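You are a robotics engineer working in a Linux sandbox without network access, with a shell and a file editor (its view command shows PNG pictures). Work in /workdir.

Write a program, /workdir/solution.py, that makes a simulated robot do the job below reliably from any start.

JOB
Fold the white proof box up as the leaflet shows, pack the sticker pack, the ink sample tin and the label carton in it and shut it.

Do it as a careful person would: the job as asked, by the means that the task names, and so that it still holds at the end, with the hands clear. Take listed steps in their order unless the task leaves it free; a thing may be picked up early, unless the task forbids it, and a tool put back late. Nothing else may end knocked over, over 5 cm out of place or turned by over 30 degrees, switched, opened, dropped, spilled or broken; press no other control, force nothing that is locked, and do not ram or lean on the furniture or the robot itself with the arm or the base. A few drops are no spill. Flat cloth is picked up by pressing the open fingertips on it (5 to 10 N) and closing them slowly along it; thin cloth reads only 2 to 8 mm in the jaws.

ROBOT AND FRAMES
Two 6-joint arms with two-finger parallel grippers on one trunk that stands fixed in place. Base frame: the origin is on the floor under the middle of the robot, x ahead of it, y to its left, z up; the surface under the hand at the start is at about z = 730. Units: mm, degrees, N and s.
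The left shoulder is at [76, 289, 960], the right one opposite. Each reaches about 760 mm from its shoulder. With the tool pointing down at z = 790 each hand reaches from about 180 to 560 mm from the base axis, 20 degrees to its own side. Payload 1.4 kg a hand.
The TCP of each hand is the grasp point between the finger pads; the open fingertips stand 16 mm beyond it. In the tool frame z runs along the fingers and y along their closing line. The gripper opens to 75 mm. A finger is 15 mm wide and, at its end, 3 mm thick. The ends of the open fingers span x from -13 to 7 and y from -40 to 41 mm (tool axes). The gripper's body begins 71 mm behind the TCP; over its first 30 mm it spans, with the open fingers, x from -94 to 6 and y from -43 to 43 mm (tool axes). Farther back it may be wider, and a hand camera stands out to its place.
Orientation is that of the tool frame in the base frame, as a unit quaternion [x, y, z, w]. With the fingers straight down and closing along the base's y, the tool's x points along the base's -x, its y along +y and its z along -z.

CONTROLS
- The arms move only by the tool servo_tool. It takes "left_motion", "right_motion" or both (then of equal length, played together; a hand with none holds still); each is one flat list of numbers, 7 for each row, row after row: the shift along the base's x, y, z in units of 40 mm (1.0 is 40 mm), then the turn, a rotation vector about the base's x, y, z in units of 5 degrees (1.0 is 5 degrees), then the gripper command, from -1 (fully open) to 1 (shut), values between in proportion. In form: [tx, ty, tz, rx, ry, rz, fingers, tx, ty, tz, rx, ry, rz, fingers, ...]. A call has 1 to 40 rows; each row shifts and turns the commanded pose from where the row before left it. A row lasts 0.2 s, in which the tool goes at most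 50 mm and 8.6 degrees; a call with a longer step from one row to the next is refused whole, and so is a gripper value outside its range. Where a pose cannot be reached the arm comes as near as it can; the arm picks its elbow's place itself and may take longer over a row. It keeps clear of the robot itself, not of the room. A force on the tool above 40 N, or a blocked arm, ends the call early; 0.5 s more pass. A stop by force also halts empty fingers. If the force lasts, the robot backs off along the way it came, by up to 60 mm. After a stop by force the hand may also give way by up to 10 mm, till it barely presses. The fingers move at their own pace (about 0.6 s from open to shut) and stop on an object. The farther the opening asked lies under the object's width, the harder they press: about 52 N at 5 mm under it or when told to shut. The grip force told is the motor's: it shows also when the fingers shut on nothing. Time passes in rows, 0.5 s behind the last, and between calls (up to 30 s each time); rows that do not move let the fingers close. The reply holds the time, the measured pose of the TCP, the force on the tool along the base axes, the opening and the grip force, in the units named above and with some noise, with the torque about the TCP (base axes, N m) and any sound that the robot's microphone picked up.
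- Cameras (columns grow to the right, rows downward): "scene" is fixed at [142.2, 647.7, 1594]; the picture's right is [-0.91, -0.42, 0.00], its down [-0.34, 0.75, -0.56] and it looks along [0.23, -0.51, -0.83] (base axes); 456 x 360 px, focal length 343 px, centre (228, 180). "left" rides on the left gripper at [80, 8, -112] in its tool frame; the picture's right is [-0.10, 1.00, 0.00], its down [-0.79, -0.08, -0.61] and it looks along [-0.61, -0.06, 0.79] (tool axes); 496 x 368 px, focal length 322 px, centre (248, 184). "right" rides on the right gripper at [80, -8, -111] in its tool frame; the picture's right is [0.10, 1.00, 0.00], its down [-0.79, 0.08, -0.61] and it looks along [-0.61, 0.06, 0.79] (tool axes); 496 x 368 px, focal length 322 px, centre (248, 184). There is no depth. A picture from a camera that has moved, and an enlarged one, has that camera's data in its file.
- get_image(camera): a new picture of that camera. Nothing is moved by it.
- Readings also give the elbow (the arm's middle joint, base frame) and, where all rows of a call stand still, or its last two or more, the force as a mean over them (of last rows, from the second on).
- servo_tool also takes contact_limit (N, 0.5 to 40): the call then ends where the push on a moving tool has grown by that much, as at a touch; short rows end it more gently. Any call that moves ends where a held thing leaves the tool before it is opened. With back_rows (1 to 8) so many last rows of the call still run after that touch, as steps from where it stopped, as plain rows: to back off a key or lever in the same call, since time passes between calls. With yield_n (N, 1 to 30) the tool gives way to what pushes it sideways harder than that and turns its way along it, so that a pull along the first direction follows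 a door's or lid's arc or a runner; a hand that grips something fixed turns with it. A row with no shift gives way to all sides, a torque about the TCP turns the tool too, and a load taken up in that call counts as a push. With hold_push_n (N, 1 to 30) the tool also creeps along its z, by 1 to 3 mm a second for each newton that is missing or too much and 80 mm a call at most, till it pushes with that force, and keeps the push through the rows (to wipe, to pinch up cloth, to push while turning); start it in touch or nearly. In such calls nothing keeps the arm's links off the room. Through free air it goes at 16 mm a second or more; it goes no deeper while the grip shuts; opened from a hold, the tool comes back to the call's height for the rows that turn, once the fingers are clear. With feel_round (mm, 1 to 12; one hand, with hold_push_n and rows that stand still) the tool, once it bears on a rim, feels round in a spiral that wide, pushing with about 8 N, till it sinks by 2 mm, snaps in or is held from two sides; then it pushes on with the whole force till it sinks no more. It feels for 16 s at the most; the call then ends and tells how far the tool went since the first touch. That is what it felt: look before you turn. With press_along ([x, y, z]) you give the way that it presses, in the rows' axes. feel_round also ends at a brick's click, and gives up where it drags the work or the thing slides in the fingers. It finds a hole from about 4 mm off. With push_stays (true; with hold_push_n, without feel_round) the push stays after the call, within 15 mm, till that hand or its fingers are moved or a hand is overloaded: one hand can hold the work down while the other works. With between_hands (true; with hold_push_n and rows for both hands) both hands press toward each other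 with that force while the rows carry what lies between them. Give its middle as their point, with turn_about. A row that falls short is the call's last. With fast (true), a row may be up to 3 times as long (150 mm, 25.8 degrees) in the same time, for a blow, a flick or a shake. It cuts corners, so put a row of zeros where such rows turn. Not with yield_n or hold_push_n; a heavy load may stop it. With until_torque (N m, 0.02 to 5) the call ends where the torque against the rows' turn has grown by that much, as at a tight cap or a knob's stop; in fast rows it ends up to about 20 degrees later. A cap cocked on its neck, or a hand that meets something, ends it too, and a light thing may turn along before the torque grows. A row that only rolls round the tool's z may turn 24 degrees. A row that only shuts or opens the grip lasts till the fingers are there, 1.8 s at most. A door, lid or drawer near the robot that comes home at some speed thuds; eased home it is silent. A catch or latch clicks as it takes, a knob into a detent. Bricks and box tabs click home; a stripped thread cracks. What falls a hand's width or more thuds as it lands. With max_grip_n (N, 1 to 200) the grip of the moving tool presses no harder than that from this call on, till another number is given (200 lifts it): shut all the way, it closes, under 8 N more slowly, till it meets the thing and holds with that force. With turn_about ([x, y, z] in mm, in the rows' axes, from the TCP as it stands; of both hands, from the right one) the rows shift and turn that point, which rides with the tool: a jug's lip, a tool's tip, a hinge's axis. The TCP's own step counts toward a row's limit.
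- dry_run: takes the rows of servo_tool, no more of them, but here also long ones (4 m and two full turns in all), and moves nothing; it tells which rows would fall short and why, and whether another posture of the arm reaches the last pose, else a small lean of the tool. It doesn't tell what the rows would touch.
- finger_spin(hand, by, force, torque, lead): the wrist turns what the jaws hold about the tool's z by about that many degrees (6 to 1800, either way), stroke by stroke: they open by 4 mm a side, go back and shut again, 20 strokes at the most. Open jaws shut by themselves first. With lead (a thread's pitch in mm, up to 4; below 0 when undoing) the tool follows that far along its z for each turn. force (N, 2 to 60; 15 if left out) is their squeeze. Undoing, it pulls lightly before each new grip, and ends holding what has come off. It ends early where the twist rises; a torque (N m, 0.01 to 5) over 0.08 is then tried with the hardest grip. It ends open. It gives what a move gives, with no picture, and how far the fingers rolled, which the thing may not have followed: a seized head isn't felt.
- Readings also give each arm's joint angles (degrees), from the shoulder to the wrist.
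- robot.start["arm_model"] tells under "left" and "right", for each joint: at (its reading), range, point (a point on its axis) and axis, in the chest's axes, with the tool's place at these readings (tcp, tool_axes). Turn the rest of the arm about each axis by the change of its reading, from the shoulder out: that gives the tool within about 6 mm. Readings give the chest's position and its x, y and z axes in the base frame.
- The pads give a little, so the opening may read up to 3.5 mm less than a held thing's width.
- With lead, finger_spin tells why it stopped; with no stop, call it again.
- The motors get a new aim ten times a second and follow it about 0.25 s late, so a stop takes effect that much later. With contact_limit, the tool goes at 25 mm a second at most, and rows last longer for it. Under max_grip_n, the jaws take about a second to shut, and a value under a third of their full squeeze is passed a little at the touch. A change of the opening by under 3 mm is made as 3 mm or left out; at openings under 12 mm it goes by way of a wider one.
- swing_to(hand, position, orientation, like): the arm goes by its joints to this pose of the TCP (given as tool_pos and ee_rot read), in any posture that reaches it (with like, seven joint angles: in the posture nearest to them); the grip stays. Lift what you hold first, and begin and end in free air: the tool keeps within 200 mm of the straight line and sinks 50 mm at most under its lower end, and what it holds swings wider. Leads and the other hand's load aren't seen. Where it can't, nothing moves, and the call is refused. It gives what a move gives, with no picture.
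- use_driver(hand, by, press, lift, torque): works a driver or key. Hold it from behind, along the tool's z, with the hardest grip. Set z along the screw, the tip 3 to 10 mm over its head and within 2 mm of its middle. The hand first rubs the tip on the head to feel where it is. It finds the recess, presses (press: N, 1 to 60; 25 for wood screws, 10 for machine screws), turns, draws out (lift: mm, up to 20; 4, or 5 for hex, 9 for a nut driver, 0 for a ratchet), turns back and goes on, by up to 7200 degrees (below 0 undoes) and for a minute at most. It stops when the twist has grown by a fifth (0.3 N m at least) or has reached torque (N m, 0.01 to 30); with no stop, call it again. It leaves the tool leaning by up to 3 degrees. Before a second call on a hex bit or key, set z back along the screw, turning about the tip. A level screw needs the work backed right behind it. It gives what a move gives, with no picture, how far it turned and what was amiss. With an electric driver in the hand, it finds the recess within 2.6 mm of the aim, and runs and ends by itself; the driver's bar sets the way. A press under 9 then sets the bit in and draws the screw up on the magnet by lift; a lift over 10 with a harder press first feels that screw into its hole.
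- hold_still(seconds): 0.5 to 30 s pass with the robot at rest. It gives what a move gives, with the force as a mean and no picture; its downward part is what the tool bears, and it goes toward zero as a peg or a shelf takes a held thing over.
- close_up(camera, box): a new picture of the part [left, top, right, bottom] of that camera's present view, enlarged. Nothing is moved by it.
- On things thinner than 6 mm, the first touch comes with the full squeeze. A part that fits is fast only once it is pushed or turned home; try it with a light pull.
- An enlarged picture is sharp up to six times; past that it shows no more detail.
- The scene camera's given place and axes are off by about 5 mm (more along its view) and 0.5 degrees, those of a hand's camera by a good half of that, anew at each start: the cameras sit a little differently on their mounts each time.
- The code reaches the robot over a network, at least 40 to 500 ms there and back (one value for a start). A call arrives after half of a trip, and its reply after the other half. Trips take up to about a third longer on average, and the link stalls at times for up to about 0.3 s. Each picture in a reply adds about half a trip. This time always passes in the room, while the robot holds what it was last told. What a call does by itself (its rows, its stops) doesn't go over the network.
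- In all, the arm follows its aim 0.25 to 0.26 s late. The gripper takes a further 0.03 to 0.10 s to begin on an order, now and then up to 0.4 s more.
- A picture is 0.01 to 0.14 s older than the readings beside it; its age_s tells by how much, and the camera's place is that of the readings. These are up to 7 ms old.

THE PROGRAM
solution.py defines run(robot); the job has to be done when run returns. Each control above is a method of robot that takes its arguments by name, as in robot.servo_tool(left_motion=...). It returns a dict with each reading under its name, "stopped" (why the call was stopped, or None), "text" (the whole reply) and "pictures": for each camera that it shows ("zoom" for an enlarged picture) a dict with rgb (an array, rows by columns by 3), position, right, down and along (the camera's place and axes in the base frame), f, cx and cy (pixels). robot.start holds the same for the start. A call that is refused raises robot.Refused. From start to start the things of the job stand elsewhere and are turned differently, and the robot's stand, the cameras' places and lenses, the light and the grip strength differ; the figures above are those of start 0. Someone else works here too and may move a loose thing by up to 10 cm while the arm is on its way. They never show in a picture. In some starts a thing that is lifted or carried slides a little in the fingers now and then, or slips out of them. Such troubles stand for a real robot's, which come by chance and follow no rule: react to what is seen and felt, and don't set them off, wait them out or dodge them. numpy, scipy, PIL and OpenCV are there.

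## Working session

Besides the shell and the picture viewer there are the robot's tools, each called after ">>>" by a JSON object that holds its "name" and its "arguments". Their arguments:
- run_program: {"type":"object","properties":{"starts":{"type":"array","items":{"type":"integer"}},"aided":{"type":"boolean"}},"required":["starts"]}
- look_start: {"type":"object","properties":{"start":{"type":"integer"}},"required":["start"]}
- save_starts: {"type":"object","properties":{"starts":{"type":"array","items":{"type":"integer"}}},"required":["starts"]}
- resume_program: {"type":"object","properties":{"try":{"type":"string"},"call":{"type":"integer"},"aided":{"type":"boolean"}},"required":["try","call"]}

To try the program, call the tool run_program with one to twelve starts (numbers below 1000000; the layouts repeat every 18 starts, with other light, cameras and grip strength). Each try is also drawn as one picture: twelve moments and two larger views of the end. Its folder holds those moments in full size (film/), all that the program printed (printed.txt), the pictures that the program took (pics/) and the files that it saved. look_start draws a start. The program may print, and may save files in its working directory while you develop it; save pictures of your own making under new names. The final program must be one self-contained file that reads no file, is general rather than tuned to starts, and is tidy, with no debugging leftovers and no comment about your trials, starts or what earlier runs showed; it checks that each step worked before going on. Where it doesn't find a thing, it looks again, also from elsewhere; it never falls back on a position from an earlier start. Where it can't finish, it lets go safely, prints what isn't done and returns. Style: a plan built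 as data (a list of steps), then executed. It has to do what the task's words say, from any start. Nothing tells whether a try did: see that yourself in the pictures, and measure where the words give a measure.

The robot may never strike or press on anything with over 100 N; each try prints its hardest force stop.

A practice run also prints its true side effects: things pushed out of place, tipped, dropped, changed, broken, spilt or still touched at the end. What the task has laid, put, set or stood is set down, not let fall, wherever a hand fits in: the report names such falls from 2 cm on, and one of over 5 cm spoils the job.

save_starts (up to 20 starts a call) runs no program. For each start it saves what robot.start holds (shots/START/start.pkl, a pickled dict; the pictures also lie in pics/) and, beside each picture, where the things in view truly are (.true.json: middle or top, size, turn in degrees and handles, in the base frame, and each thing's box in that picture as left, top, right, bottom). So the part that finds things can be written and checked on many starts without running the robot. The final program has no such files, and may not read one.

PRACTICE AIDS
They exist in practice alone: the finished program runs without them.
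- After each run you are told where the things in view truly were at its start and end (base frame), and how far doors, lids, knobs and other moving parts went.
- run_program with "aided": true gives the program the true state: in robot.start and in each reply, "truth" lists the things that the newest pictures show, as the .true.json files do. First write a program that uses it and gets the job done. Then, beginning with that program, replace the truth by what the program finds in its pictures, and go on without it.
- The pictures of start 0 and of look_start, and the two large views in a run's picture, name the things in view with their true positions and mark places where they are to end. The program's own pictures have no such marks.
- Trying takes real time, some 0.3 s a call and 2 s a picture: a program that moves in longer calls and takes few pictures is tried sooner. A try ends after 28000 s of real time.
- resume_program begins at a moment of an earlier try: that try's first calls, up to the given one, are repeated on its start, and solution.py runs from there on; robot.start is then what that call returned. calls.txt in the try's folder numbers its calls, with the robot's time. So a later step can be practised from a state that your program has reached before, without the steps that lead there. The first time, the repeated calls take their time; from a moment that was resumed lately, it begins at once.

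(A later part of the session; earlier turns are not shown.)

```bash
cd /workdir; ls runs | tail -20; wc -l src/*; cat dev/s.sh; cat dev/f.sh; cat dev/v.sh
```

```text
102_start23
102_start25
102_start26
102_start27
102_start30
102_start32
102_start34
103_start23
104_start36
104_start37
104_start38
104_start39
104_start40
104_start41
104_start42
104_start43
104_start44
104_start45
104_start46
104_start47
    14 src/0_head.py
    80 src/1_geometry.py
   174 src/2_arms.py
    95 src/3_box.py
   269 src/4a_vision.py
   107 src/4b_survey.py
   277 src/5_hands.py
   140 src/6_eyes.py
   260 src/7_folding.py
   163 src/8_lid.py
    87 src/8b_packing.py
   256 src/9_job.py
  1922 total
#!/bin/bash
# s.sh RUNDIR FROMSTEP N   short log from the end of a step on
awk -v s="$2" 'f{print} $1=="==" && $4==s{f=1}' /workdir/runs/$1/log.txt | grep -v "^    \|^  File\|^Traceback\|^$\|^~\|^\^" | sed 's/  */ /g; s/\[ /[/g; s/ p[0-9]*-/ p/; s/; the commanded pose is now the measured one//; s/ (the readings are from after the stop)//; s/ t[0-9][0-9]* / /; s/ e\[[^]]*\]//; s/stopped in row [0-9]* //; s/the force on the tool passed its limit at//; s/\.[0-9]* / /g' | grep -v "held thing left" | cut -c1-${W:-120} | head -${3:-40}
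#!/bin/bash
for r in "$@"; do echo == $r; grep -v "^    \|^  File\|^Traceback\|^$" /workdir/runs/$r/log.txt | sed 's/  */ /g; s/\[ /[/g; s/ p[0-9]* / /; s/; the commanded pose is now the measured one//; s/ (the readings are from after the stop)//' | cut -c1-${W:-140} | tail -${N:-50}; done
#!/bin/bash
# v.sh RUN START FROM TO  verbose lines by call number
awk -v a=$3 -v b=$4 '{n=($1=="!!")?$2:$1} n+0>=a && n+0<=b' /workdir/runs/$1_start$2/log.txt | grep -v "travel<view" | sed 's/<[a-z_]*//; s/  */ /g; s/\[ /[/g; s/; the commanded pose is now the measured one//' | cut -c1-${W:-150}
```

```bash
cd /workdir; cat src/7_folding.py
```

```text
# ---------------------------------------------------------------- folding

SPRING = .59    # the share of its deepest fold that a crease keeps
ALONG = {'side': (-40, -20, 0, 20, 40), 'wall': (-15, 0, 15), 'wing': (-20, 0, 20), 'flap': (-20, 0, 20)}
SIDES = ['left side', 'right side']
EARS = ['left back ear', 'right back ear', 'left front ear', 'right front ear']
TRAY = dict.fromkeys(['left side', 'right side', 'left front ear', 'right front ear', 'front wall', 'wall top', 'inner wall'], 90)
PRESSES = [(4, 0, 20), (14, 0, 20), (26, 12, 20), (28, 0, 20), (6, 0, 45), (32, 13, 20), (34, 0, 45), (34, 15, 20), (34, 0, 45)]   # push, opening, pinch
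PINCHED = 10.5  # the opening at which the front wall, an ear and the inner wall lie close


def corner_drop(lean):
    """How far a leaning finger's corner stands out under the middle of its end."""
    return 5 * abs(sin(lean))


class Folder(Eyes):
    """Moving the blank, and folding its panels."""

    @action
    def slide(self, arm, pose):
        """Presses on the box's floor with the open fingertips and slides it to a place, without turning it."""
        pose = np.r_[pose[:2], self.box.pose[2]]

        def grips(yaw, lean):
            return [F * placed(turn(Z, yaw) @ fingers(0, lean), (3 + corner_drop(lean)) * Z) for F in (self.box.frame(), planar(*pose))]
        T0, T1 = grips(*(yield Reach(arm, product(range(0, 360, 30), range(-30, 31, 15)), grips, lambda yaw, lean: .2 * abs(lean), press=14)))
        down = [(tip(), -14 * Z)]
        drag = [(tip(), -14 * Z + 6 * (T1.p - T0.p) / (10 + np.linalg.norm(T1.p - T0.p)))]
        self.travel(arm, T0.shifted(20 * Z), OPEN, tolerance=3)
        self.move(arm, *touch(T0), Way(T0, push=down), Way(T0, push=drag), Way(T1, push=drag, speed=12), Way(T1, push=drag, rows=3))
        T = arm.true()
        self.move(arm, Way(T, push=down, rows=2), Way(T, rows=1), Way(T.shifted(45 * Z)))
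        self.box = self.box.moved(pose)

    def handles(self):
        return [name for name in SIDES if self.box.angle[name] > 55]

    @action
    def carry(self, arm, pose):
        """Takes a standing side by its faces, and slides and turns the box to a place."""
        def grip(box, side, along, flip, lean, r=32):
            angle = box.angle[SIDES[side]]
            return box.crease(SIDES[side]) * placed(fingers(angle - 90, lean, flip), vec(r * cos(angle), along, MID + r * sin(angle)))

        def poses(*how):
            return [grip(box, *how, r) for box in (self.box, self.box.moved(pose)) for r in (70, 32)]
        options = product(map(SIDES.index, self.handles()), (0, -25, 25), (1, -1), (0, -20, 20))
        above, T0, after, T1 = poses(*(yield Reach(arm, options, poses, lambda side, along, flip, lean: .1 * (abs(along) + abs(lean)))))
        self.travel(arm, above, 26, tolerance=2)
        self.move(arm, Way(T0, speed=15), Way(None, 0, rows=5), max_grip_n=30)
        self.move(arm, Way(T1.shifted(Z), speed=12), Way(None, rows=2), Way(None, 24, rows=4), Way(after))
        self.box = self.box.moved(pose)

    @action
    def hold(self, arm, spots, work):
        """Presses the blank down at one of these spots with the shut fingertips, well clear of the other hand's work."""
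        def pose(u, v, yaw, lean, z=2):
            return self.box.frame() * placed(turn(Z, yaw) @ fingers(0, lean), vec(u, v, z + corner_drop(lean)))

        @lru_cache(maxsize=None)
        def clearances(*how):
            q = arm.solve(pose(*how))[0]
            balls = np.r_[spheres(arm, q), spheres(arm, arm.pressing(q, 16))]
            return [gap(balls, other) for other in swept]
        swept, backed = self.swept(*work), [spot for spot in spots if self.box.frame()((*spot, 0))[0] > self.edge + 15]
        options = ((*spot, *how) for spot in backed for how in product(range(0, 360, 30), range(-40, 41, 20)))
        options = (how for how in options if arm.solve(pose(*how))[1] > 0 and max(clearances(*how), default=0) > 12)
        how = yield Reach(arm, options, lambda *how: [pose(*how), pose(*how, 70)],
                          lambda *how: .05 * abs(how[3]) - .4 * max(min(60, free) - 12 * i for i, free in enumerate(clearances(*how))), press=16)
        self.travel(arm, pose(*how, 15), 0, tolerance=3)
        self.move(arm, *touch(pose(*how)), Way(pose(*how), push=[(tip(), -16 * Z)]))

    @action
    def ratchet(self, arm, name, top):
        """One finger holds the blank down inside a crease, the other bites the panel's edge, and the hand tips over."""
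        C, length, now = self.box.crease(name), HINGES[name][3], max(0, self.box.angle[name])
        first, last = (length * cis(a) + 7 for a in (now, top))
        span, tilts = first.real, {min(np.angle(last / first, True), t) for t in (52, 46, 40)}
        press, grip = 26 - 4 * (now > 12), (13, 11, 15)[len(self.failed) % 3]

        def pose(along, flip, w, tilt, z=2):
            return C * placed(fingers(tilt, 0, flip), vec(-7, along, z), tip(-flip, w))

        def poses(along, flip, most):
            return [*(pose(along, flip, span, t) for t in (most, 0, most / 2)), pose(along, flip, span + 8, 0, 60)]

        def cost(along, flip, most):
            return .02 * abs(along) + .05 * arm.load(arm.solve(pose(along, flip, length, 25))[0], vec(0, 0, -20, 0, 0, 0))[1] - .8 * most
        along, flip, most = yield Reach(arm, product(ALONG[name[-4:]], (1, -1), tilts), poses, cost, [name], 25)
        at = partial(pose, along, flip)

        def way(w, tilt, ask, down, lift=0, pull=0, **timing):
            return Way(at(w, tilt), ask, [(tip(-flip, w), -down * Z), (tip(flip, w), lift * Z - pull * C.R[:, 0])], **timing)
        self.travel(arm, at(span + 9, -3, 14 + length * sin(now)), span + 9, tolerance=1.2)
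        self.move(arm, *touch(at(span + 9, -3)), way(span + 9, -3, span + 9, press - 7, -6))
        self.move(arm, way(span, -3, span - 22, press - 7, -6, 2, rows=9), max_grip_n=grip)
        for tilts in ((0, 3, 6), (10, 14), (18, 22), np.linspace(22, max(22, most), 6)[1:]):
            ways = [way(span - .15 * max(0, t - 22), t, span - 22, press - .15 * max(0, t - 22), min(t - 2, 3), 2, rows=3) for t in tilts]
            if not self.move(arm, *ways, max_grip_n=grip) or (now < 12 and arm.opening < span - 19):
                break
        else:
            self.wait(6)
        w = min(arm.opening + 25, OPEN)
        self.move(arm, way(w, tilts[-1], w, 16, rows=3), way(w, 6, w, 6, speed=14), Way(at(w, 6, 4)), Way(at(w, 6, 16 + length)), max_grip_n=45)

    @action
    def roll(self, arm, name, top):
        """Takes a standing panel by its faces and bends it over."""
        C, now = self.box.crease(name), self.box.angle[name]
        start, end = max(now, 75), min(88, SPRING * top + 8)

        def pose(along, flip, angle, r=10):
            return C * placed(fingers(angle - 90, 0, flip), vec(r * cos(angle), along, MID + r * sin(angle)))

        def poses(along, flip, most):
            return [*(pose(along, flip, a) for a in np.linspace(most, start, 3)), pose(along, flip, start, 60)]
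        along, flip, top = yield Reach(arm, product(ALONG[name[-4:]], (1, -1), {min(top, t) for t in range(128, 153, 3)}), poses,
                                       lambda along, flip, most: .02 * abs(along) - most, [name], 10)
        at, w = partial(pose, along, flip), 26 + 2 * HINGES[name][3] * sin(start - now)
        self.travel(arm, at(start, 55), w, tolerance=1.5)
        self.move(arm, Way(at(start, 10 + w / 2 * cos(start)), speed=15), Way(at(start), 0, rows=6), max_grip_n=45)
        self.move(arm, *[Way(at(start + f * (top - start)), push=[(tip(), -(3 + 7 * f) * Z)], twist=-.6 * f * C.R[:, 1], rows=1) for f in np.linspace(0, 1, 30)])
        self.wait(12)
        self.move(arm, *[Way(at(a), rows=1) for a in np.linspace(top, end, 16)], Way(None, 30, rows=3), Way(at(end, 60)))

    @action
    def lay(self, arm, name, top):
        """One finger holds the blank down well inside a crease while the other closes on the standing panel and lays it over."""
        C, length, now = self.box.crease(name), HINGES[name][3], self.box.angle[name]
        foot, path = -min(OPEN - 8 - length * cos(now), length + 4), []
        for angle in np.linspace(now, top, 9):
            spot = (.68 * length - 2j) * cis(angle) - foot
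            tilt = np.angle(spot, True)
            path.append((angle, max(abs(spot), length * cos(angle - tilt) - foot * cos(tilt)), tilt))

        def pose(along, flip, w, tilt, z=2):
            return C * placed(fingers(tilt, 0, flip), vec(foot, along, z), tip(-flip, w))

        def cost(along, flip):
            return .02 * abs(along) + .05 * arm.load(arm.solve(pose(along, flip, length, 25))[0], vec(0, 0, -20, 0, 0, 0))[1]
        along, flip = yield Reach(arm, product(ALONG[name[-4:]], (1, -1)), lambda *how: [pose(*how, OPEN, 1, 60), *(pose(*how, *p[1:]) for p in path[::-3])],
                                  cost, [name], 24)
        at = partial(pose, along, flip)

        def way(w, tilt, down=0, **timing):
            return Way(at(w, tilt), w, [(tip(-flip, w), -20 * Z), (tip(flip, w), -down * Z)], **timing)
        self.travel(arm, at(OPEN, 1, 14 + length * sin(now)), OPEN, tolerance=1.5)
        self.move(arm, *touch(at(OPEN, 1)), way(OPEN, 1))
        self.move(arm, way(OPEN, .6 * path[0][2]), *[way(w, tilt, max(0, -6 * cos(a)), rows=3) for a, w, tilt in path], max_grip_n=45)
        self.wait(10)
        self.move(arm, way(min(arm.opening + 25, OPEN), path[-1][2], rows=3), way(OPEN, 4, speed=14), Way(at(OPEN, 4, 4)), Way(at(OPEN, 4, 16 + length)))

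    @action
    def roll_ear(self, arm, name):
        """Takes an upright ear by its faces and turns it round its crease."""
        side, at, out, _ = HINGES[name]
        outward, start, top = np.sign(at[0]), self.box.angle[name], 158 if 'back' in name else 152

        def pose(flip, lean, wall, angle, up=0):
            R = np.array([np.cross(flip * Z, -outward * X), flip * Z, -outward * X]).T @ turn(Y, lean)
            return self.box.bent({side: wall, name: angle}).panel(name) * placed(R, vec(outward * (117 + up), at[1] + 40 * out[1], MID))

        def poses(*how):
            return [pose(*how, start, 50), *(pose(*how, a) for a in np.linspace(start, top, 5)), pose(*how, 86, 50)]
        how = yield Reach(arm, product((1, -1), (0, -10, 10, -20, 20), (84, 88)), poses, lambda flip, lean, wall: .2 * abs(lean) + .3 * (wall - 84))
        self.travel(arm, pose(*how, start, 36), 40, tolerance=2)
        self.move(arm, Way(pose(*how, start), speed=15))
        self.move(arm, Way(None, 0, rows=4), max_grip_n=24)
        self.bounds[name] = (-33, 120)
        self.move(arm, *[Way(pose(*how, a), rows=1) for a in np.linspace(start, top, 23)[1:]])
        self.wait(15)
        self.move(arm, *[Way(pose(*how, a), rows=1) for a in np.linspace(top, 86, 11)[1:]], Way(None, 24, rows=3), Way(pose(*how, 86, 50)))

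    def at_front(self, lean, flip, spot, w, tilt):
        """The tool frame whose inner fingertip is at a spot: (out from the front wall's crease) + 1j * (up)."""
        lean *= np.clip((70 - spot.real) / 70, 0, 1)
        return self.box.crease('front wall') * placed(fingers(tilt, lean, flip), vec(spot.real, -40, spot.imag + corner_drop(lean)), tip(-flip, w))

    def follow_front(self, arm, how, path):
        """Leads the inner fingertip through spots, each with the opening, the hand's tilt and the finger's push."""
        for spot, w, tilt, push in path:
            T = self.at_front(*how, spot, w, tilt)
            force = [(tip(-how[1], w), self.box.crease('front wall').R @ vec(push.real, 0, push.imag))]
            self.move(arm, Way(T, w, force, speed=8), Way(T, w, force, rows=1), max_grip_n=45)
            self.settle(arm, T, 6, gain=.5)
        arm.extra[:] = 0

    @action
    def lift_front(self, arm):
        """Gets the shut fingertips under the front wall, and pushes it up against the ears."""
        edge = max(58, self.box.crease('front wall').inv()(self.box.panel('inner wall')((0, -192.6, 0)))[0])
        path = [(edge + 14 + 4j, 0, -42, 0), (edge - 9 + 4j, 0, -42, 0), (56 + 9j, 0, -42, -3 + 2j)]
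        path += [(MID * 1j + 44 * cis(wall), 0, wall / 4 - 50, 6j * cis(wall)) for wall in (30, 50, 72, 94)]
        how = yield Reach(arm, product((0, 15, 30), (1, -1)), lambda *how: [self.at_front(*how, *p[:3]) for p in path[::2]], lambda lean, flip: .1 * lean)
        self.travel(arm, self.at_front(*how, *path[0][:3]), 0, tolerance=1.5)
        self.follow_front(arm, how, path[1:])
        self.wait(6)
        self.move(arm, *(Way(self.at_front(*how, spot, 0, -38), speed=12) for spot in (30 + 36j, 70 + 36j, 100 + 60j)))

    def front_spot(self, arm):
        """Where the fingertips are: out from the front wall's crease, and up."""
        return self.box.crease('front wall').inv()(arm.true()(tip()))[[0, 2]]

    @action
    def roll_front(self, arm):
        """Folds the inner wall over the ears with one finger, while the other keeps the front wall up, and pinches both walls together."""
        now, bent = self.box.angle['front wall'], max(36, self.box.angle['wall top'] + self.box.angle['inner wall'] + 5)
        path = []
        for wall, bend in [*((wall, bent) for wall in np.linspace(now, 90, 4)), *((90, bend) for bend in np.arange(164, bent + 6, -16)[::-1])]:
            spot = MID * 1j + 50.1 * cis(wall) + 6.7 * cis(wall + bend / 4) + (min(40, 34 + bend / 15) - 1j) * cis(wall + bend)
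            span = MID * 1j + (min(30, spot.imag) - 6j) * cis(wall) - spot
            path.append((spot, 60 if wall < 89 else min(60, abs(span)), max(-36, np.angle(span, True)), (2 + min(3, bend / 25)) * cis(wall + bend + 90)))
        above, pinch = (path[0][0] + 32 * cis(now + bent - 90), *path[0][1:3]), (-9 + 14j, 10, 0)

        def leaves_room(how):
            q, margin = arm.solve(self.at_front(*how, *pinch))
            return margin > 0 and self.feasible(Folder.press_top.reach(self, self.other(arm), arm), spheres(arm, q) + (0, 0, 0, 4))
        how = yield Reach(arm, filter(leaves_room, product((20, 30), (1, -1))),
                          lambda *how: [self.at_front(*how, *p[:3]) for p in (above, *path[:-1:2], path[-1], pinch)], lambda lean, flip: .1 * lean)
        self.travel(arm, self.at_front(*how, *above), above[1], tolerance=1.5)
        self.follow_front(arm, how, path)
        T = self.at_front(*how, *pinch)
        self.move(arm, Way(T, 0, rows=8), max_grip_n=20)
        for tries_left in (3, 2, 1, 0):     # opening and shutting under a push works the fingers down the walls
            self.move(arm, Way(T, 0, rows=6), max_grip_n=45)
            if self.front_spot(arm)[1] < 26 or arm.opening < 6 or not tries_left:
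                break
            self.move(arm, Way(T, push=[(tip(), -12 * Z)]), Way(T, 26, [(tip(), -12 * Z)], rows=5), Way(T, 0, [(tip(), -12 * Z)], rows=5), max_grip_n=45)
        self.move(arm, Way(arm.true(), 0, rows=3), max_grip_n=20)

    @action
    def press_top(self, arm, other):
        """Presses on the front wall's top while the other hand eases and tightens its pinch, so that the inner wall's tabs go down into their slots."""
        def pose(along, yaw, lean, tilt, z, out=-5):
            return self.box.crease('front wall') * placed(turn(Y, -tilt) @ turn(X, lean) @ turn(Z, yaw) @ fingers(), vec(out, along, z))
        how = yield Reach(arm, product((68, 78), (60, 90, 120, 240, 270, 300), (-30, -20, -10, 0), (0, 10, 20, 30)),
                          lambda *how: [pose(*how, 80), pose(*how, 52)],
                          lambda along, yaw, lean, tilt: .1 * (along + abs(yaw % 180 - 90) + abs(tilt - 10)), press=30)
        pinch, out = other.true(), -5
        for _ in range(4):
            self.travel(arm, pose(*how, 75, out), 0, tolerance=2)
            self.track(arm, pose(*how, 62, out), tolerance=1)
            arm.extra[:] = 0
            for force, w, grip in PRESSES:
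                self.move(arm, Way(pose(*how, 54, out), push=[(tip(), -force * Z)], speed=4))
                aside, height = self.front_spot(arm)
                if height < 46 - force / 3 or self.clicked():
                    break
                self.move(other, Way(pinch, w, rows=8), max_grip_n=grip)
            if self.clicked():
                self.wait(3)
            self.let_go(arm)
            if self.clicked():
                return
            self.move(other, Way(pinch, 0, rows=8), max_grip_n=20)
            out += 4 * np.sign(out - aside)

    def clicked(self):
        return self.sounds.count('click') >= 2
```

```bash
cd /workdir; cat src/9_job.py
```

```text
# ---------------------------------------------------------------- the job

SPOTS, YAWS = list(product(range(300, 521, 20), range(0, 341, 20))), np.arange(-22.5, 46, 7.5)
TURNED = {name: 85 if 'back' in name else 78 for name in EARS}     # short of this an ear catches the wall that rises against it
SLIPS = vec((10, -8, -3), (-10, 8, 3), (10, 8, 3), (-10, -8, -3))


class Job(Packer):
    """The steps of the plan, each with its check."""

    def served(self, pose, needs):
        """For how many of these actions in a row, each with its folds, the hands would reach if the box lay there."""
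        real = self.box
        if any(np.linalg.norm(pose - other) < 25 for other in self.shunned) and needs[0][1] not in (Job.carry, Job.slide):
            return 0
        try:
            for count, (angles, act, *args) in enumerate(needs):
                self.box = real.moved(pose).bent(angles)
                if not self.feasible(act.reach(self, *args)):
                    return count
            return len(needs)
        finally:
            self.box = real

    def route(self, needs):
        """The next stop on the way to the nearest free place that serves best, or None, and how many of the actions that serves."""
        here, things = self.box.pose, cKDTree(self.things[:, :2])
        rims = self.box.frame().inv()(self.box.rims())

        def clearance(pose):
            F = planar(*pose)
            points = F(rims)
            return min(things.query(points[:, :2])[0].min(), F([(0, 0, 0), (0, 70, 0)])[:, 0].min() - self.edge - 40,
                       points[:, 0].min() - 100, self.wall + 20 - points[:, 1].max())
        least, best, first = min(16, clearance(here) - 2), (self.served(here, needs), 1), None
        places = np.array([(*spot, yaw) for spot in SPOTS for yaw in (YAWS if self.handles() else here[2:])])
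        for pose in sorted(places, key=lambda pose: np.linalg.norm((pose - here) * (1, 1, 2.5))):
            if best == (len(needs), 1):
                break
            count = self.served(pose, needs) if clearance(pose) > 20 else 0
            for margin in (1, .4, 0):
                if (count, margin) > best and all(self.served(pose + margin * slip, needs[:count]) == count for slip in SLIPS):
                    for stop in (np.r_[here[:2], pose[2]], np.r_[pose[:2], here[2]], pose):
                        if min(map(clearance, np.r_[np.linspace(here, stop, 8), np.linspace(stop, pose, 8)])) > least:
                            best, first = (count, margin), stop
        return first, best[0]

    def bring(self, *needs):
        """Moves the box until the hands reach for these actions, or for as many of the first ones as they can anywhere."""
        for _ in range(7):
            stop, count = self.route(needs)
            if not count:
                raise Trouble('there is no place on the table where the hands reach the box')
            if stop is None:
                return
            needs = needs[:count]
            ways = [({}, act, arm, self.box.pose + part * (stop - self.box.pose))
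                    for act in (Job.carry, Job.slide) for part in (1, .5) for arm in self.arms]
            _, act, arm, stop = next((way for way in ways if self.served(self.box.pose, [way])), ways[-1])
            self.park(self.other(arm))
            act(self, arm, stop)
            self.look(arm)
        raise Trouble('the box does not come to where the hands reach it')

    def fold_up(self, name, rest):
        """Folds a panel until it stays at this angle."""
        top, arm, laid = max(52, rest / SPRING + 2), self.left, []
        strokes = [({name: 0}, Job.ratchet, arm, name, top), ({name: 50}, Job.roll, arm, name, top), ({name: 70}, Job.lay, arm, name, top)]
        for tries in range(18):
            now = self.box.angle[name]
            if now > rest - 3 - len(laid):
                return
            stage = int(now > 45) + int(now > 64)
            self.bring(*strokes[stage:1 + int(rest > 48) + int(rest > 67)])
            self.park(self.right)
            strokes[stage][1](self, arm, name, min(top + (6 + sum(laid)) * (stage == 2), 174))
            self.look(arm, name, at=(*HINGES[name][1], 0))
            if stage == 2:
                laid.append(min(12, (rest - self.box.angle[name]) / SPRING))
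            elif self.box.angle[name] < now + 4:
                self.failed.append(self.chosen)
        raise Trouble(f'the {name} does not stay up')

    def turn_ears(self):
        left, right = self.arms
        holds = {name: (right, list(product((-60, 0, 60), (-112, -168))), (Job.roll_ear, left, name)) for name in EARS}
        self.bounds = {**dict.fromkeys(SIDES, (51, 102)), **dict.fromkeys(EARS, (-33, 15)), **self.bounds}
        self.look(left, *EARS, farther=80)
        for name in EARS * 3:
            if self.box.angle[name] < TURNED[name]:
                self.bring(*(({}, Job.hold, *holds[ear]) for ear in sorted(EARS, key=name.__ne__) if self.box.angle[ear] < TURNED[ear]))
                self.park(left)
                self.hold(*holds[name])
                self.roll_ear(left, name)
                self.park(left)
                self.let_go(right)
                self.park(right)
                self.look(left, name, HINGES[name][0], at=(*np.multiply(HINGES[name][1], (.65, 1)), 25))
        if min(self.box.angle[name] for name in EARS) < 76:
            raise Trouble('an ear does not stay in')

    def lock_front(self):
        left, right = self.arms
        lift, roll = ((Job.hold, left, [(0, 20), (0, 45)], (act, right)) for act in (Job.lift_front, Job.roll_front))
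        for _ in range(7):
            if self.box.angle['front wall'] > 82:
                return
            if self.box.angle['front wall'] < 30:
                self.fold_up('inner wall', 19)
                self.bring(({}, *lift), ({'front wall': 54}, *roll))
            else:
                self.bring(({}, *roll))
            _, *hold, (act, _) = lift if self.box.angle['front wall'] < 30 else roll
            self.park(right)
            self.hold(*hold, (act, right))
            self.sounds = ''
            act(self, right)
            if act is Job.roll_front and 6 < right.opening < PINCHED + 1 and not self.clicked():
                self.box = self.box.bent({**TRAY, 'wall top': 58, 'inner wall': 122})
                self.let_go(left)
                with suppress(Trouble):
                    self.look(left, at=(0, 30, 0))
                    self.press_top(left, right)
                self.park(left)
            self.let_go(right, 26 if self.clicked() else OPEN)
            self.leave()
            self.box = self.box.bent(TRAY if self.clicked() else {})
            self.look(left, 'front wall', *['inner wall', *SIDES] * (not self.clicked()), at=(0, -60, 20), farther=50)
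        raise Trouble('the tabs do not click home')

    def lid_work(self, stage):
        """The actions at the box from a stage on: lifting the lid, swinging it up, packing, shutting."""
        left, right = self.arms
        stages = [[({}, Job.lift_lid, left)], [(LIFTED, Job.swing_lid, left), ({}, Job.hold_floor, right)],
                  [(RAISED, Job.transfer, right, name) for name in self.items if self.within_reach(name)],
                  [(RAISED, Job.hold_front, right), (RAISED, Job.lower_lid, left)]]
        return chain(*stages[stage:])

    def look_at_lid(self):
        self.park(self.left)
        self.look(self.right, 'back wall', 'lid', 'lid flap', at=(0, 80, 40), farther=70)

    def raise_lid(self):
        left, right = self.arms
        for _ in range(5):
            height = on_lid(self.box.angle['back wall'], self.box.angle['lid'], 144)[1]
            if height > 130 and self.box.angle['back wall'] > 28:
                return
            stage = int(height > 32 and self.box.angle['back wall'] > 7)
            self.bring(*self.lid_work(stage))
            self.park(left)
            self.hold_floor(right)
            (self.lift_lid, self.swing_lid)[stage](left)
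            self.box = self.box.bent((LIFTED, RAISED)[stage])
            self.let_go(right)
            self.look_at_lid()
        raise Trouble('the lid does not stay up')

    def within_reach(self, name):
        return any(self.right.solve(grasp(self.items[name], *how).shifted(60 * Z))[1] > 3
                   for how in product(range(0, 360, 180 if ITEMS[name].width < ITEMS[name].length else 30), range(-40, 41, 10), (0, -8, 8)))

    def pack(self):
        """Packs the items in their order; one that lies too far comes last, and is drawn nearer first."""
        for name in sorted(self.items, key=lambda name: not self.within_reach(name)):
            for _ in range(7):
                self.park(self.left)
                self.seek_item(name)
                if self.inside(self.items[name]):
                    break
                if self.within_reach(name):
                    self.bring(({}, Job.transfer, self.right, name), *self.lid_work(2))
                    self.park(self.left)
                    self.transfer(self.right, name)
                else:
                    self.draw_near(self.right, name)
            else:
                raise Trouble(f'the {name} is not in the box')
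            del self.items[name]
            self.list_things()

    def is_shut(self):
        return self.box.angle['back wall'] + self.box.angle['lid'] > 172

    def shut(self):
        left, right = self.arms
        self.list_things()
        if self.is_shut():
            return
        self.bring(*self.lid_work(3))
        self.look_at_lid()
        try:
            self.hold_front(right)
            self.lower_lid(left)
            self.tuck_flap(right, left)
            self.press_lid(right)
        finally:
            self.things = np.concatenate([self.things, *(self.box.bent({'back wall': 50, 'lid': lid}).raised() for lid in (20, 40, 60))])
        self.leave()
        self.wait(10)
        self.look_at_lid()
        if not self.is_shut():
            raise Trouble('the lid does not stay shut')

    def leave(self):
        """Lets go of whatever the hands touch, and takes them away."""
        for arm in sorted(self.arms, key=lambda arm: -lowest(arm.true())) * 2:
            with suppress(Trouble, self.robot.Refused):
                if lowest(arm.true()) < CRUISE - 10:
                    self.let_go(arm, min(OPEN, arm.opening + 20))
                self.park(arm)

    def attempt(self, creases, step, *args):
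        """Does a step; after trouble the hands let go, the box is looked at anew, and the step is begun again elsewhere."""
        self.failed, self.shunned = [], []
        for tries_left in (3, 2, 1, 0):
            try:
                if self.shunned and 'lid' in creases:
                    self.look_at_lid()
                elif self.shunned and creases:
                    self.look(self.left, *creases)
                return step(self, *args)
            except (Trouble, self.robot.Refused) as trouble:
                if not tries_left:
                    raise
                print(f'Once more, since {trouble}')
                self.failed.append(self.chosen)
                self.shunned.append(self.box.pose)
                self.leave()


PLAN = [    # what is done, the creases that it works on, and how it is done
    ('find the blank and map the table', [], Job.survey),
    ('stand the right side up', ['right side'], Job.fold_up, 'right side', 86),
    ('stand the left side up', ['left side'], Job.fold_up, 'left side', 86),
    ('turn the four ears in', SIDES + EARS, Job.turn_ears),
    ('roll the front wall over the ears and lock it', ['front wall', 'wall top', 'inner wall'], Job.lock_front),
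    ('fold the left wing of the lid', ['left lid wing'], Job.fold_up, 'left lid wing', 89),
    ('fold the right wing of the lid', ['right lid wing'], Job.fold_up, 'right lid wing', 89),
    ('fold the flap of the lid', ['lid flap'], Job.fold_up, 'lid flap', 60),
    ('raise the back wall and the lid', ['back wall', 'lid'], Job.raise_lid),
    ('pack the three items', ['back wall', 'lid'], Job.pack),
    ('shut the lid and tuck its flap in', ['back wall', 'lid'], Job.shut),
]


def run(robot):
    job = Job(robot)
    for done, (what, *how) in enumerate(PLAN):
        try:
            job.attempt(*how)
        except (Trouble, robot.Refused) as trouble:
            print(f'Stopped, since {trouble}. Not done:', '; '.join(what for what, *_ in PLAN[done:]))
            break
        print('Done:', what)
    job.leave()
```

```bash
cd /workdir; for s in 38 40 41 46 47; do echo "=== $s"; W=150 dev/s.sh 104_start$s 3 22; done
```

```text
=== 38
 ratchet[-15,-1,46] p70 [408 146 -20 ] s0 IW=21(19)
 lift_front[0,1] p72 [401 157 -18.7] s0 LS=75(76) FW=40(42) IW=25(20) LBE=94(94)
 !! 589 settle<follow_front (right hand): the arm was blocked
 roll_front[20,1] p74 [410 192 -21.3] s0 LS=84(81) RS=65(68) FW=62(60) IW=15(12)
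 route hold 0/1 hold [410 192 -21.3] -> None 131s
PRINT Once more, since there is no place on the table where the hands reach the box
== 625 trouble
 roll_front[20,1] p76 [409 192 -21.3] s0 FW=67(60) WT=-2(3) IW=9(12)
 route hold 0/1 hold [409 192 -21.3] -> None 133s
PRINT Once more, since there is no place on the table where the hands reach the box
== 634 trouble
 roll_front[20,1] p78 [410 191 -21.2] s0.75
 route hold 0/1 hold [410 191 -21.2] -> None 137s
PRINT Once more, since there is no place on the table where the hands reach the box
== 643 trouble
st):
RuntimeError: enough
end 643 t1276
=== 40
 ratchet[-15,-1,46] p72 [417 180 -8.5] s0 IW=24(22)
 lift_front[0,-1] p74 [418 184 -9.4] s0 FW=41(42) WT=2(1)
 !! 618 settle<follow_front (right hand): the arm was blocked (hand on something outside)
 roll_front[30,-1] p76 [430 229 -11.1] s0 LS=67(66) RS=68(69) FW=56(54) WT=-0(4) IW=16(13)
 route hold 1/1 [430 229 -11.1] -> [420 200 -15.] 9s
 carry[0,0,1,0] p77 [420 201 -14.6] s0 WT=-0(4)
 !! 691 follow_front<roll_front (right hand):  40 N
 roll_front[20,1] p79 [424 203 -14.8] s0.81
 roll_front[20,1] p81 [423 204 -14.7] s0 LFE=92(73)
 roll_front[20,1] p83 [423 204 -14.6] s0 IW=12(11)
 roll_front[20,1] p85 [425 204 -14.5] s0 RS=73(69) IW=18(13) LFE=92(74)
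 roll_front[20,1] p87 [425 205 -14.7] s0 RS=69(69) IW=12(10)
PRINT Once more, since the tabs do not click home
== 984 trouble
 roll_front[20,1] p89 [422 205 -14.8] s0.78
 route hold 1/1 [422 205 -14.8] -> [420 160 -22.5] 33s
 carry[0,0,1,0] p90 [418 162 -21.8] s0.84
 roll_front[20,1] p92 [420 162 -21.9] s0 IW=14(12) LFE=91(76)
 roll_front[20,1] p94 [418 163 -21.8] s0 WT=-0(4) LFE=89(74)
 roll_front[20,1] p96 [419 164 -21.8] s0 LFE=88(74)
 roll_front[20,1] p98 [419 164 -21.8] s0 LFE=88(77)
 roll_front[20,1] p100 [419 164 -21.6] s0.76
=== 41
 ratchet[-15,-1,44] p62 [419 194 -23.1] s0 IW=23(21)
 route hold 2/2 [419 194 -23.1] -> [420 200 -15.] 2s
 carry[0,0,1,0] p63 [421 199 -15.6] s0.80
 lift_front[0,-1] p65 [415 207 -16.1] s0 LS=80(80) FW=42(41)
 !! 534 settle<follow_front (right hand): the arm was blocked (hand on something outside)
 roll_front[20,1] p67 [425 238 -17.8] s0 LS=89(83) RS=68(72) FW=67(59) IW=5(13)
 route hold 0/1 hold [425 238 -17.8] -> None 148s
PRINT Once more, since there is no place on the table where the hands reach the box
== 568 trouble
 roll_front[20,1] p69 [424 246 -17.8] s0 FW=64(59) IW=6(13) RBE=91(90)
 route hold 0/1 hold [424 246 -17.8] -> None 145s
PRINT Once more, since there is no place on the table where the hands reach the box
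== 577 trouble
 roll_front[20,1] p71 [426 245 -17.6] s0 LS=83(83) RS=74(72) FW=58(59) WT=4(1) IW=14(13)
 route hold 0/1 hold [426 245 -17.6] -> None 150s
PRINT Once more, since there is no place on the table where the hands reach the box
== 586 trouble
st):
RuntimeError: enough
end 586 t1176
=== 46
 ratchet[-15,-1,46] p59 [414 195 -14.1] s0 IW=23(21)
 lift_front[0,-1] p61 [415 196 -14.2] s0 FW=53(53)
 roll_front[20,1] p63 [415 196 -14.3] s0 WT=-0(1) IW=14(12)
 roll_front[20,1] p65 [414 197 -14.1] s0.83
 roll_front[20,1] p67 [413 198 -14 ] s0.82
 route hold 1/1 [413 198 -14 ] -> [400 200 0.] 11s
 carry[0,0,-1,0] p68 [395 201 0 ] s0.80
 roll_front[20,-1] p70 [396 201 0 ] s0 IW=14(12)
 !! 757 settle<follow_front (right hand): the arm was blocked (hand on something outside)
 roll_front[20,-1] p72 [397 201 0 ] s0 LS=83(82) FW=60(55) WT=11(21) IW=39(34)
 route hold 0/1 hold [397 201 0 ] -> None 171s
PRINT Once more, since there is no place on the table where the hands reach the box
== 783 trouble
 roll_front[20,-1] p74 [393 201 0.1] s0 WT=15(21)
 route hold 0/1 hold [393 201 0.1] -> None 162s
PRINT Once more, since there is no place on the table where the hands reach the box
== 792 trouble
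 roll_front[20,-1] p76 [394 201 0.1] s0 WT=14(21) IW=38(34)
 route hold 0/1 hold [394 201 0.1] -> None 161s
PRINT Once more, since there is no place on the table where the hands reach the box
== 801 trouble
st):
=== 47
 ratchet[-15,-1,46] p62 [407 168 -19 ] s0 IW=19(18)
 lift_front[0,1] p64 [407 174 -19.6] s0 FW=44(44)
 roll_front[20,1] p66 [407 174 -19.3] s0 LS=67(66) RS=69(70) FW=58(56) IW=18(17)
 route hold 0/1 hold [407 174 -19.3] -> None 197s
PRINT Once more, since there is no place on the table where the hands reach the box
== 572 trouble
 roll_front[20,1] p68 [406 174 -19.2] s0 IW=15(17)
 route hold 0/1 hold [406 174 -19.2] -> None 193s
PRINT Once more, since there is no place on the table where the hands reach the box
== 581 trouble
 roll_front[20,1] p70 [407 174 -19.2] s0 WT=-1(4) IW=19(17)
 route hold 0/1 hold [407 174 -19.2] -> None 184s
PRINT Once more, since there is no place on the table where the hands reach the box
== 590 trouble
st):
RuntimeError: enough
end 590 t1176
```

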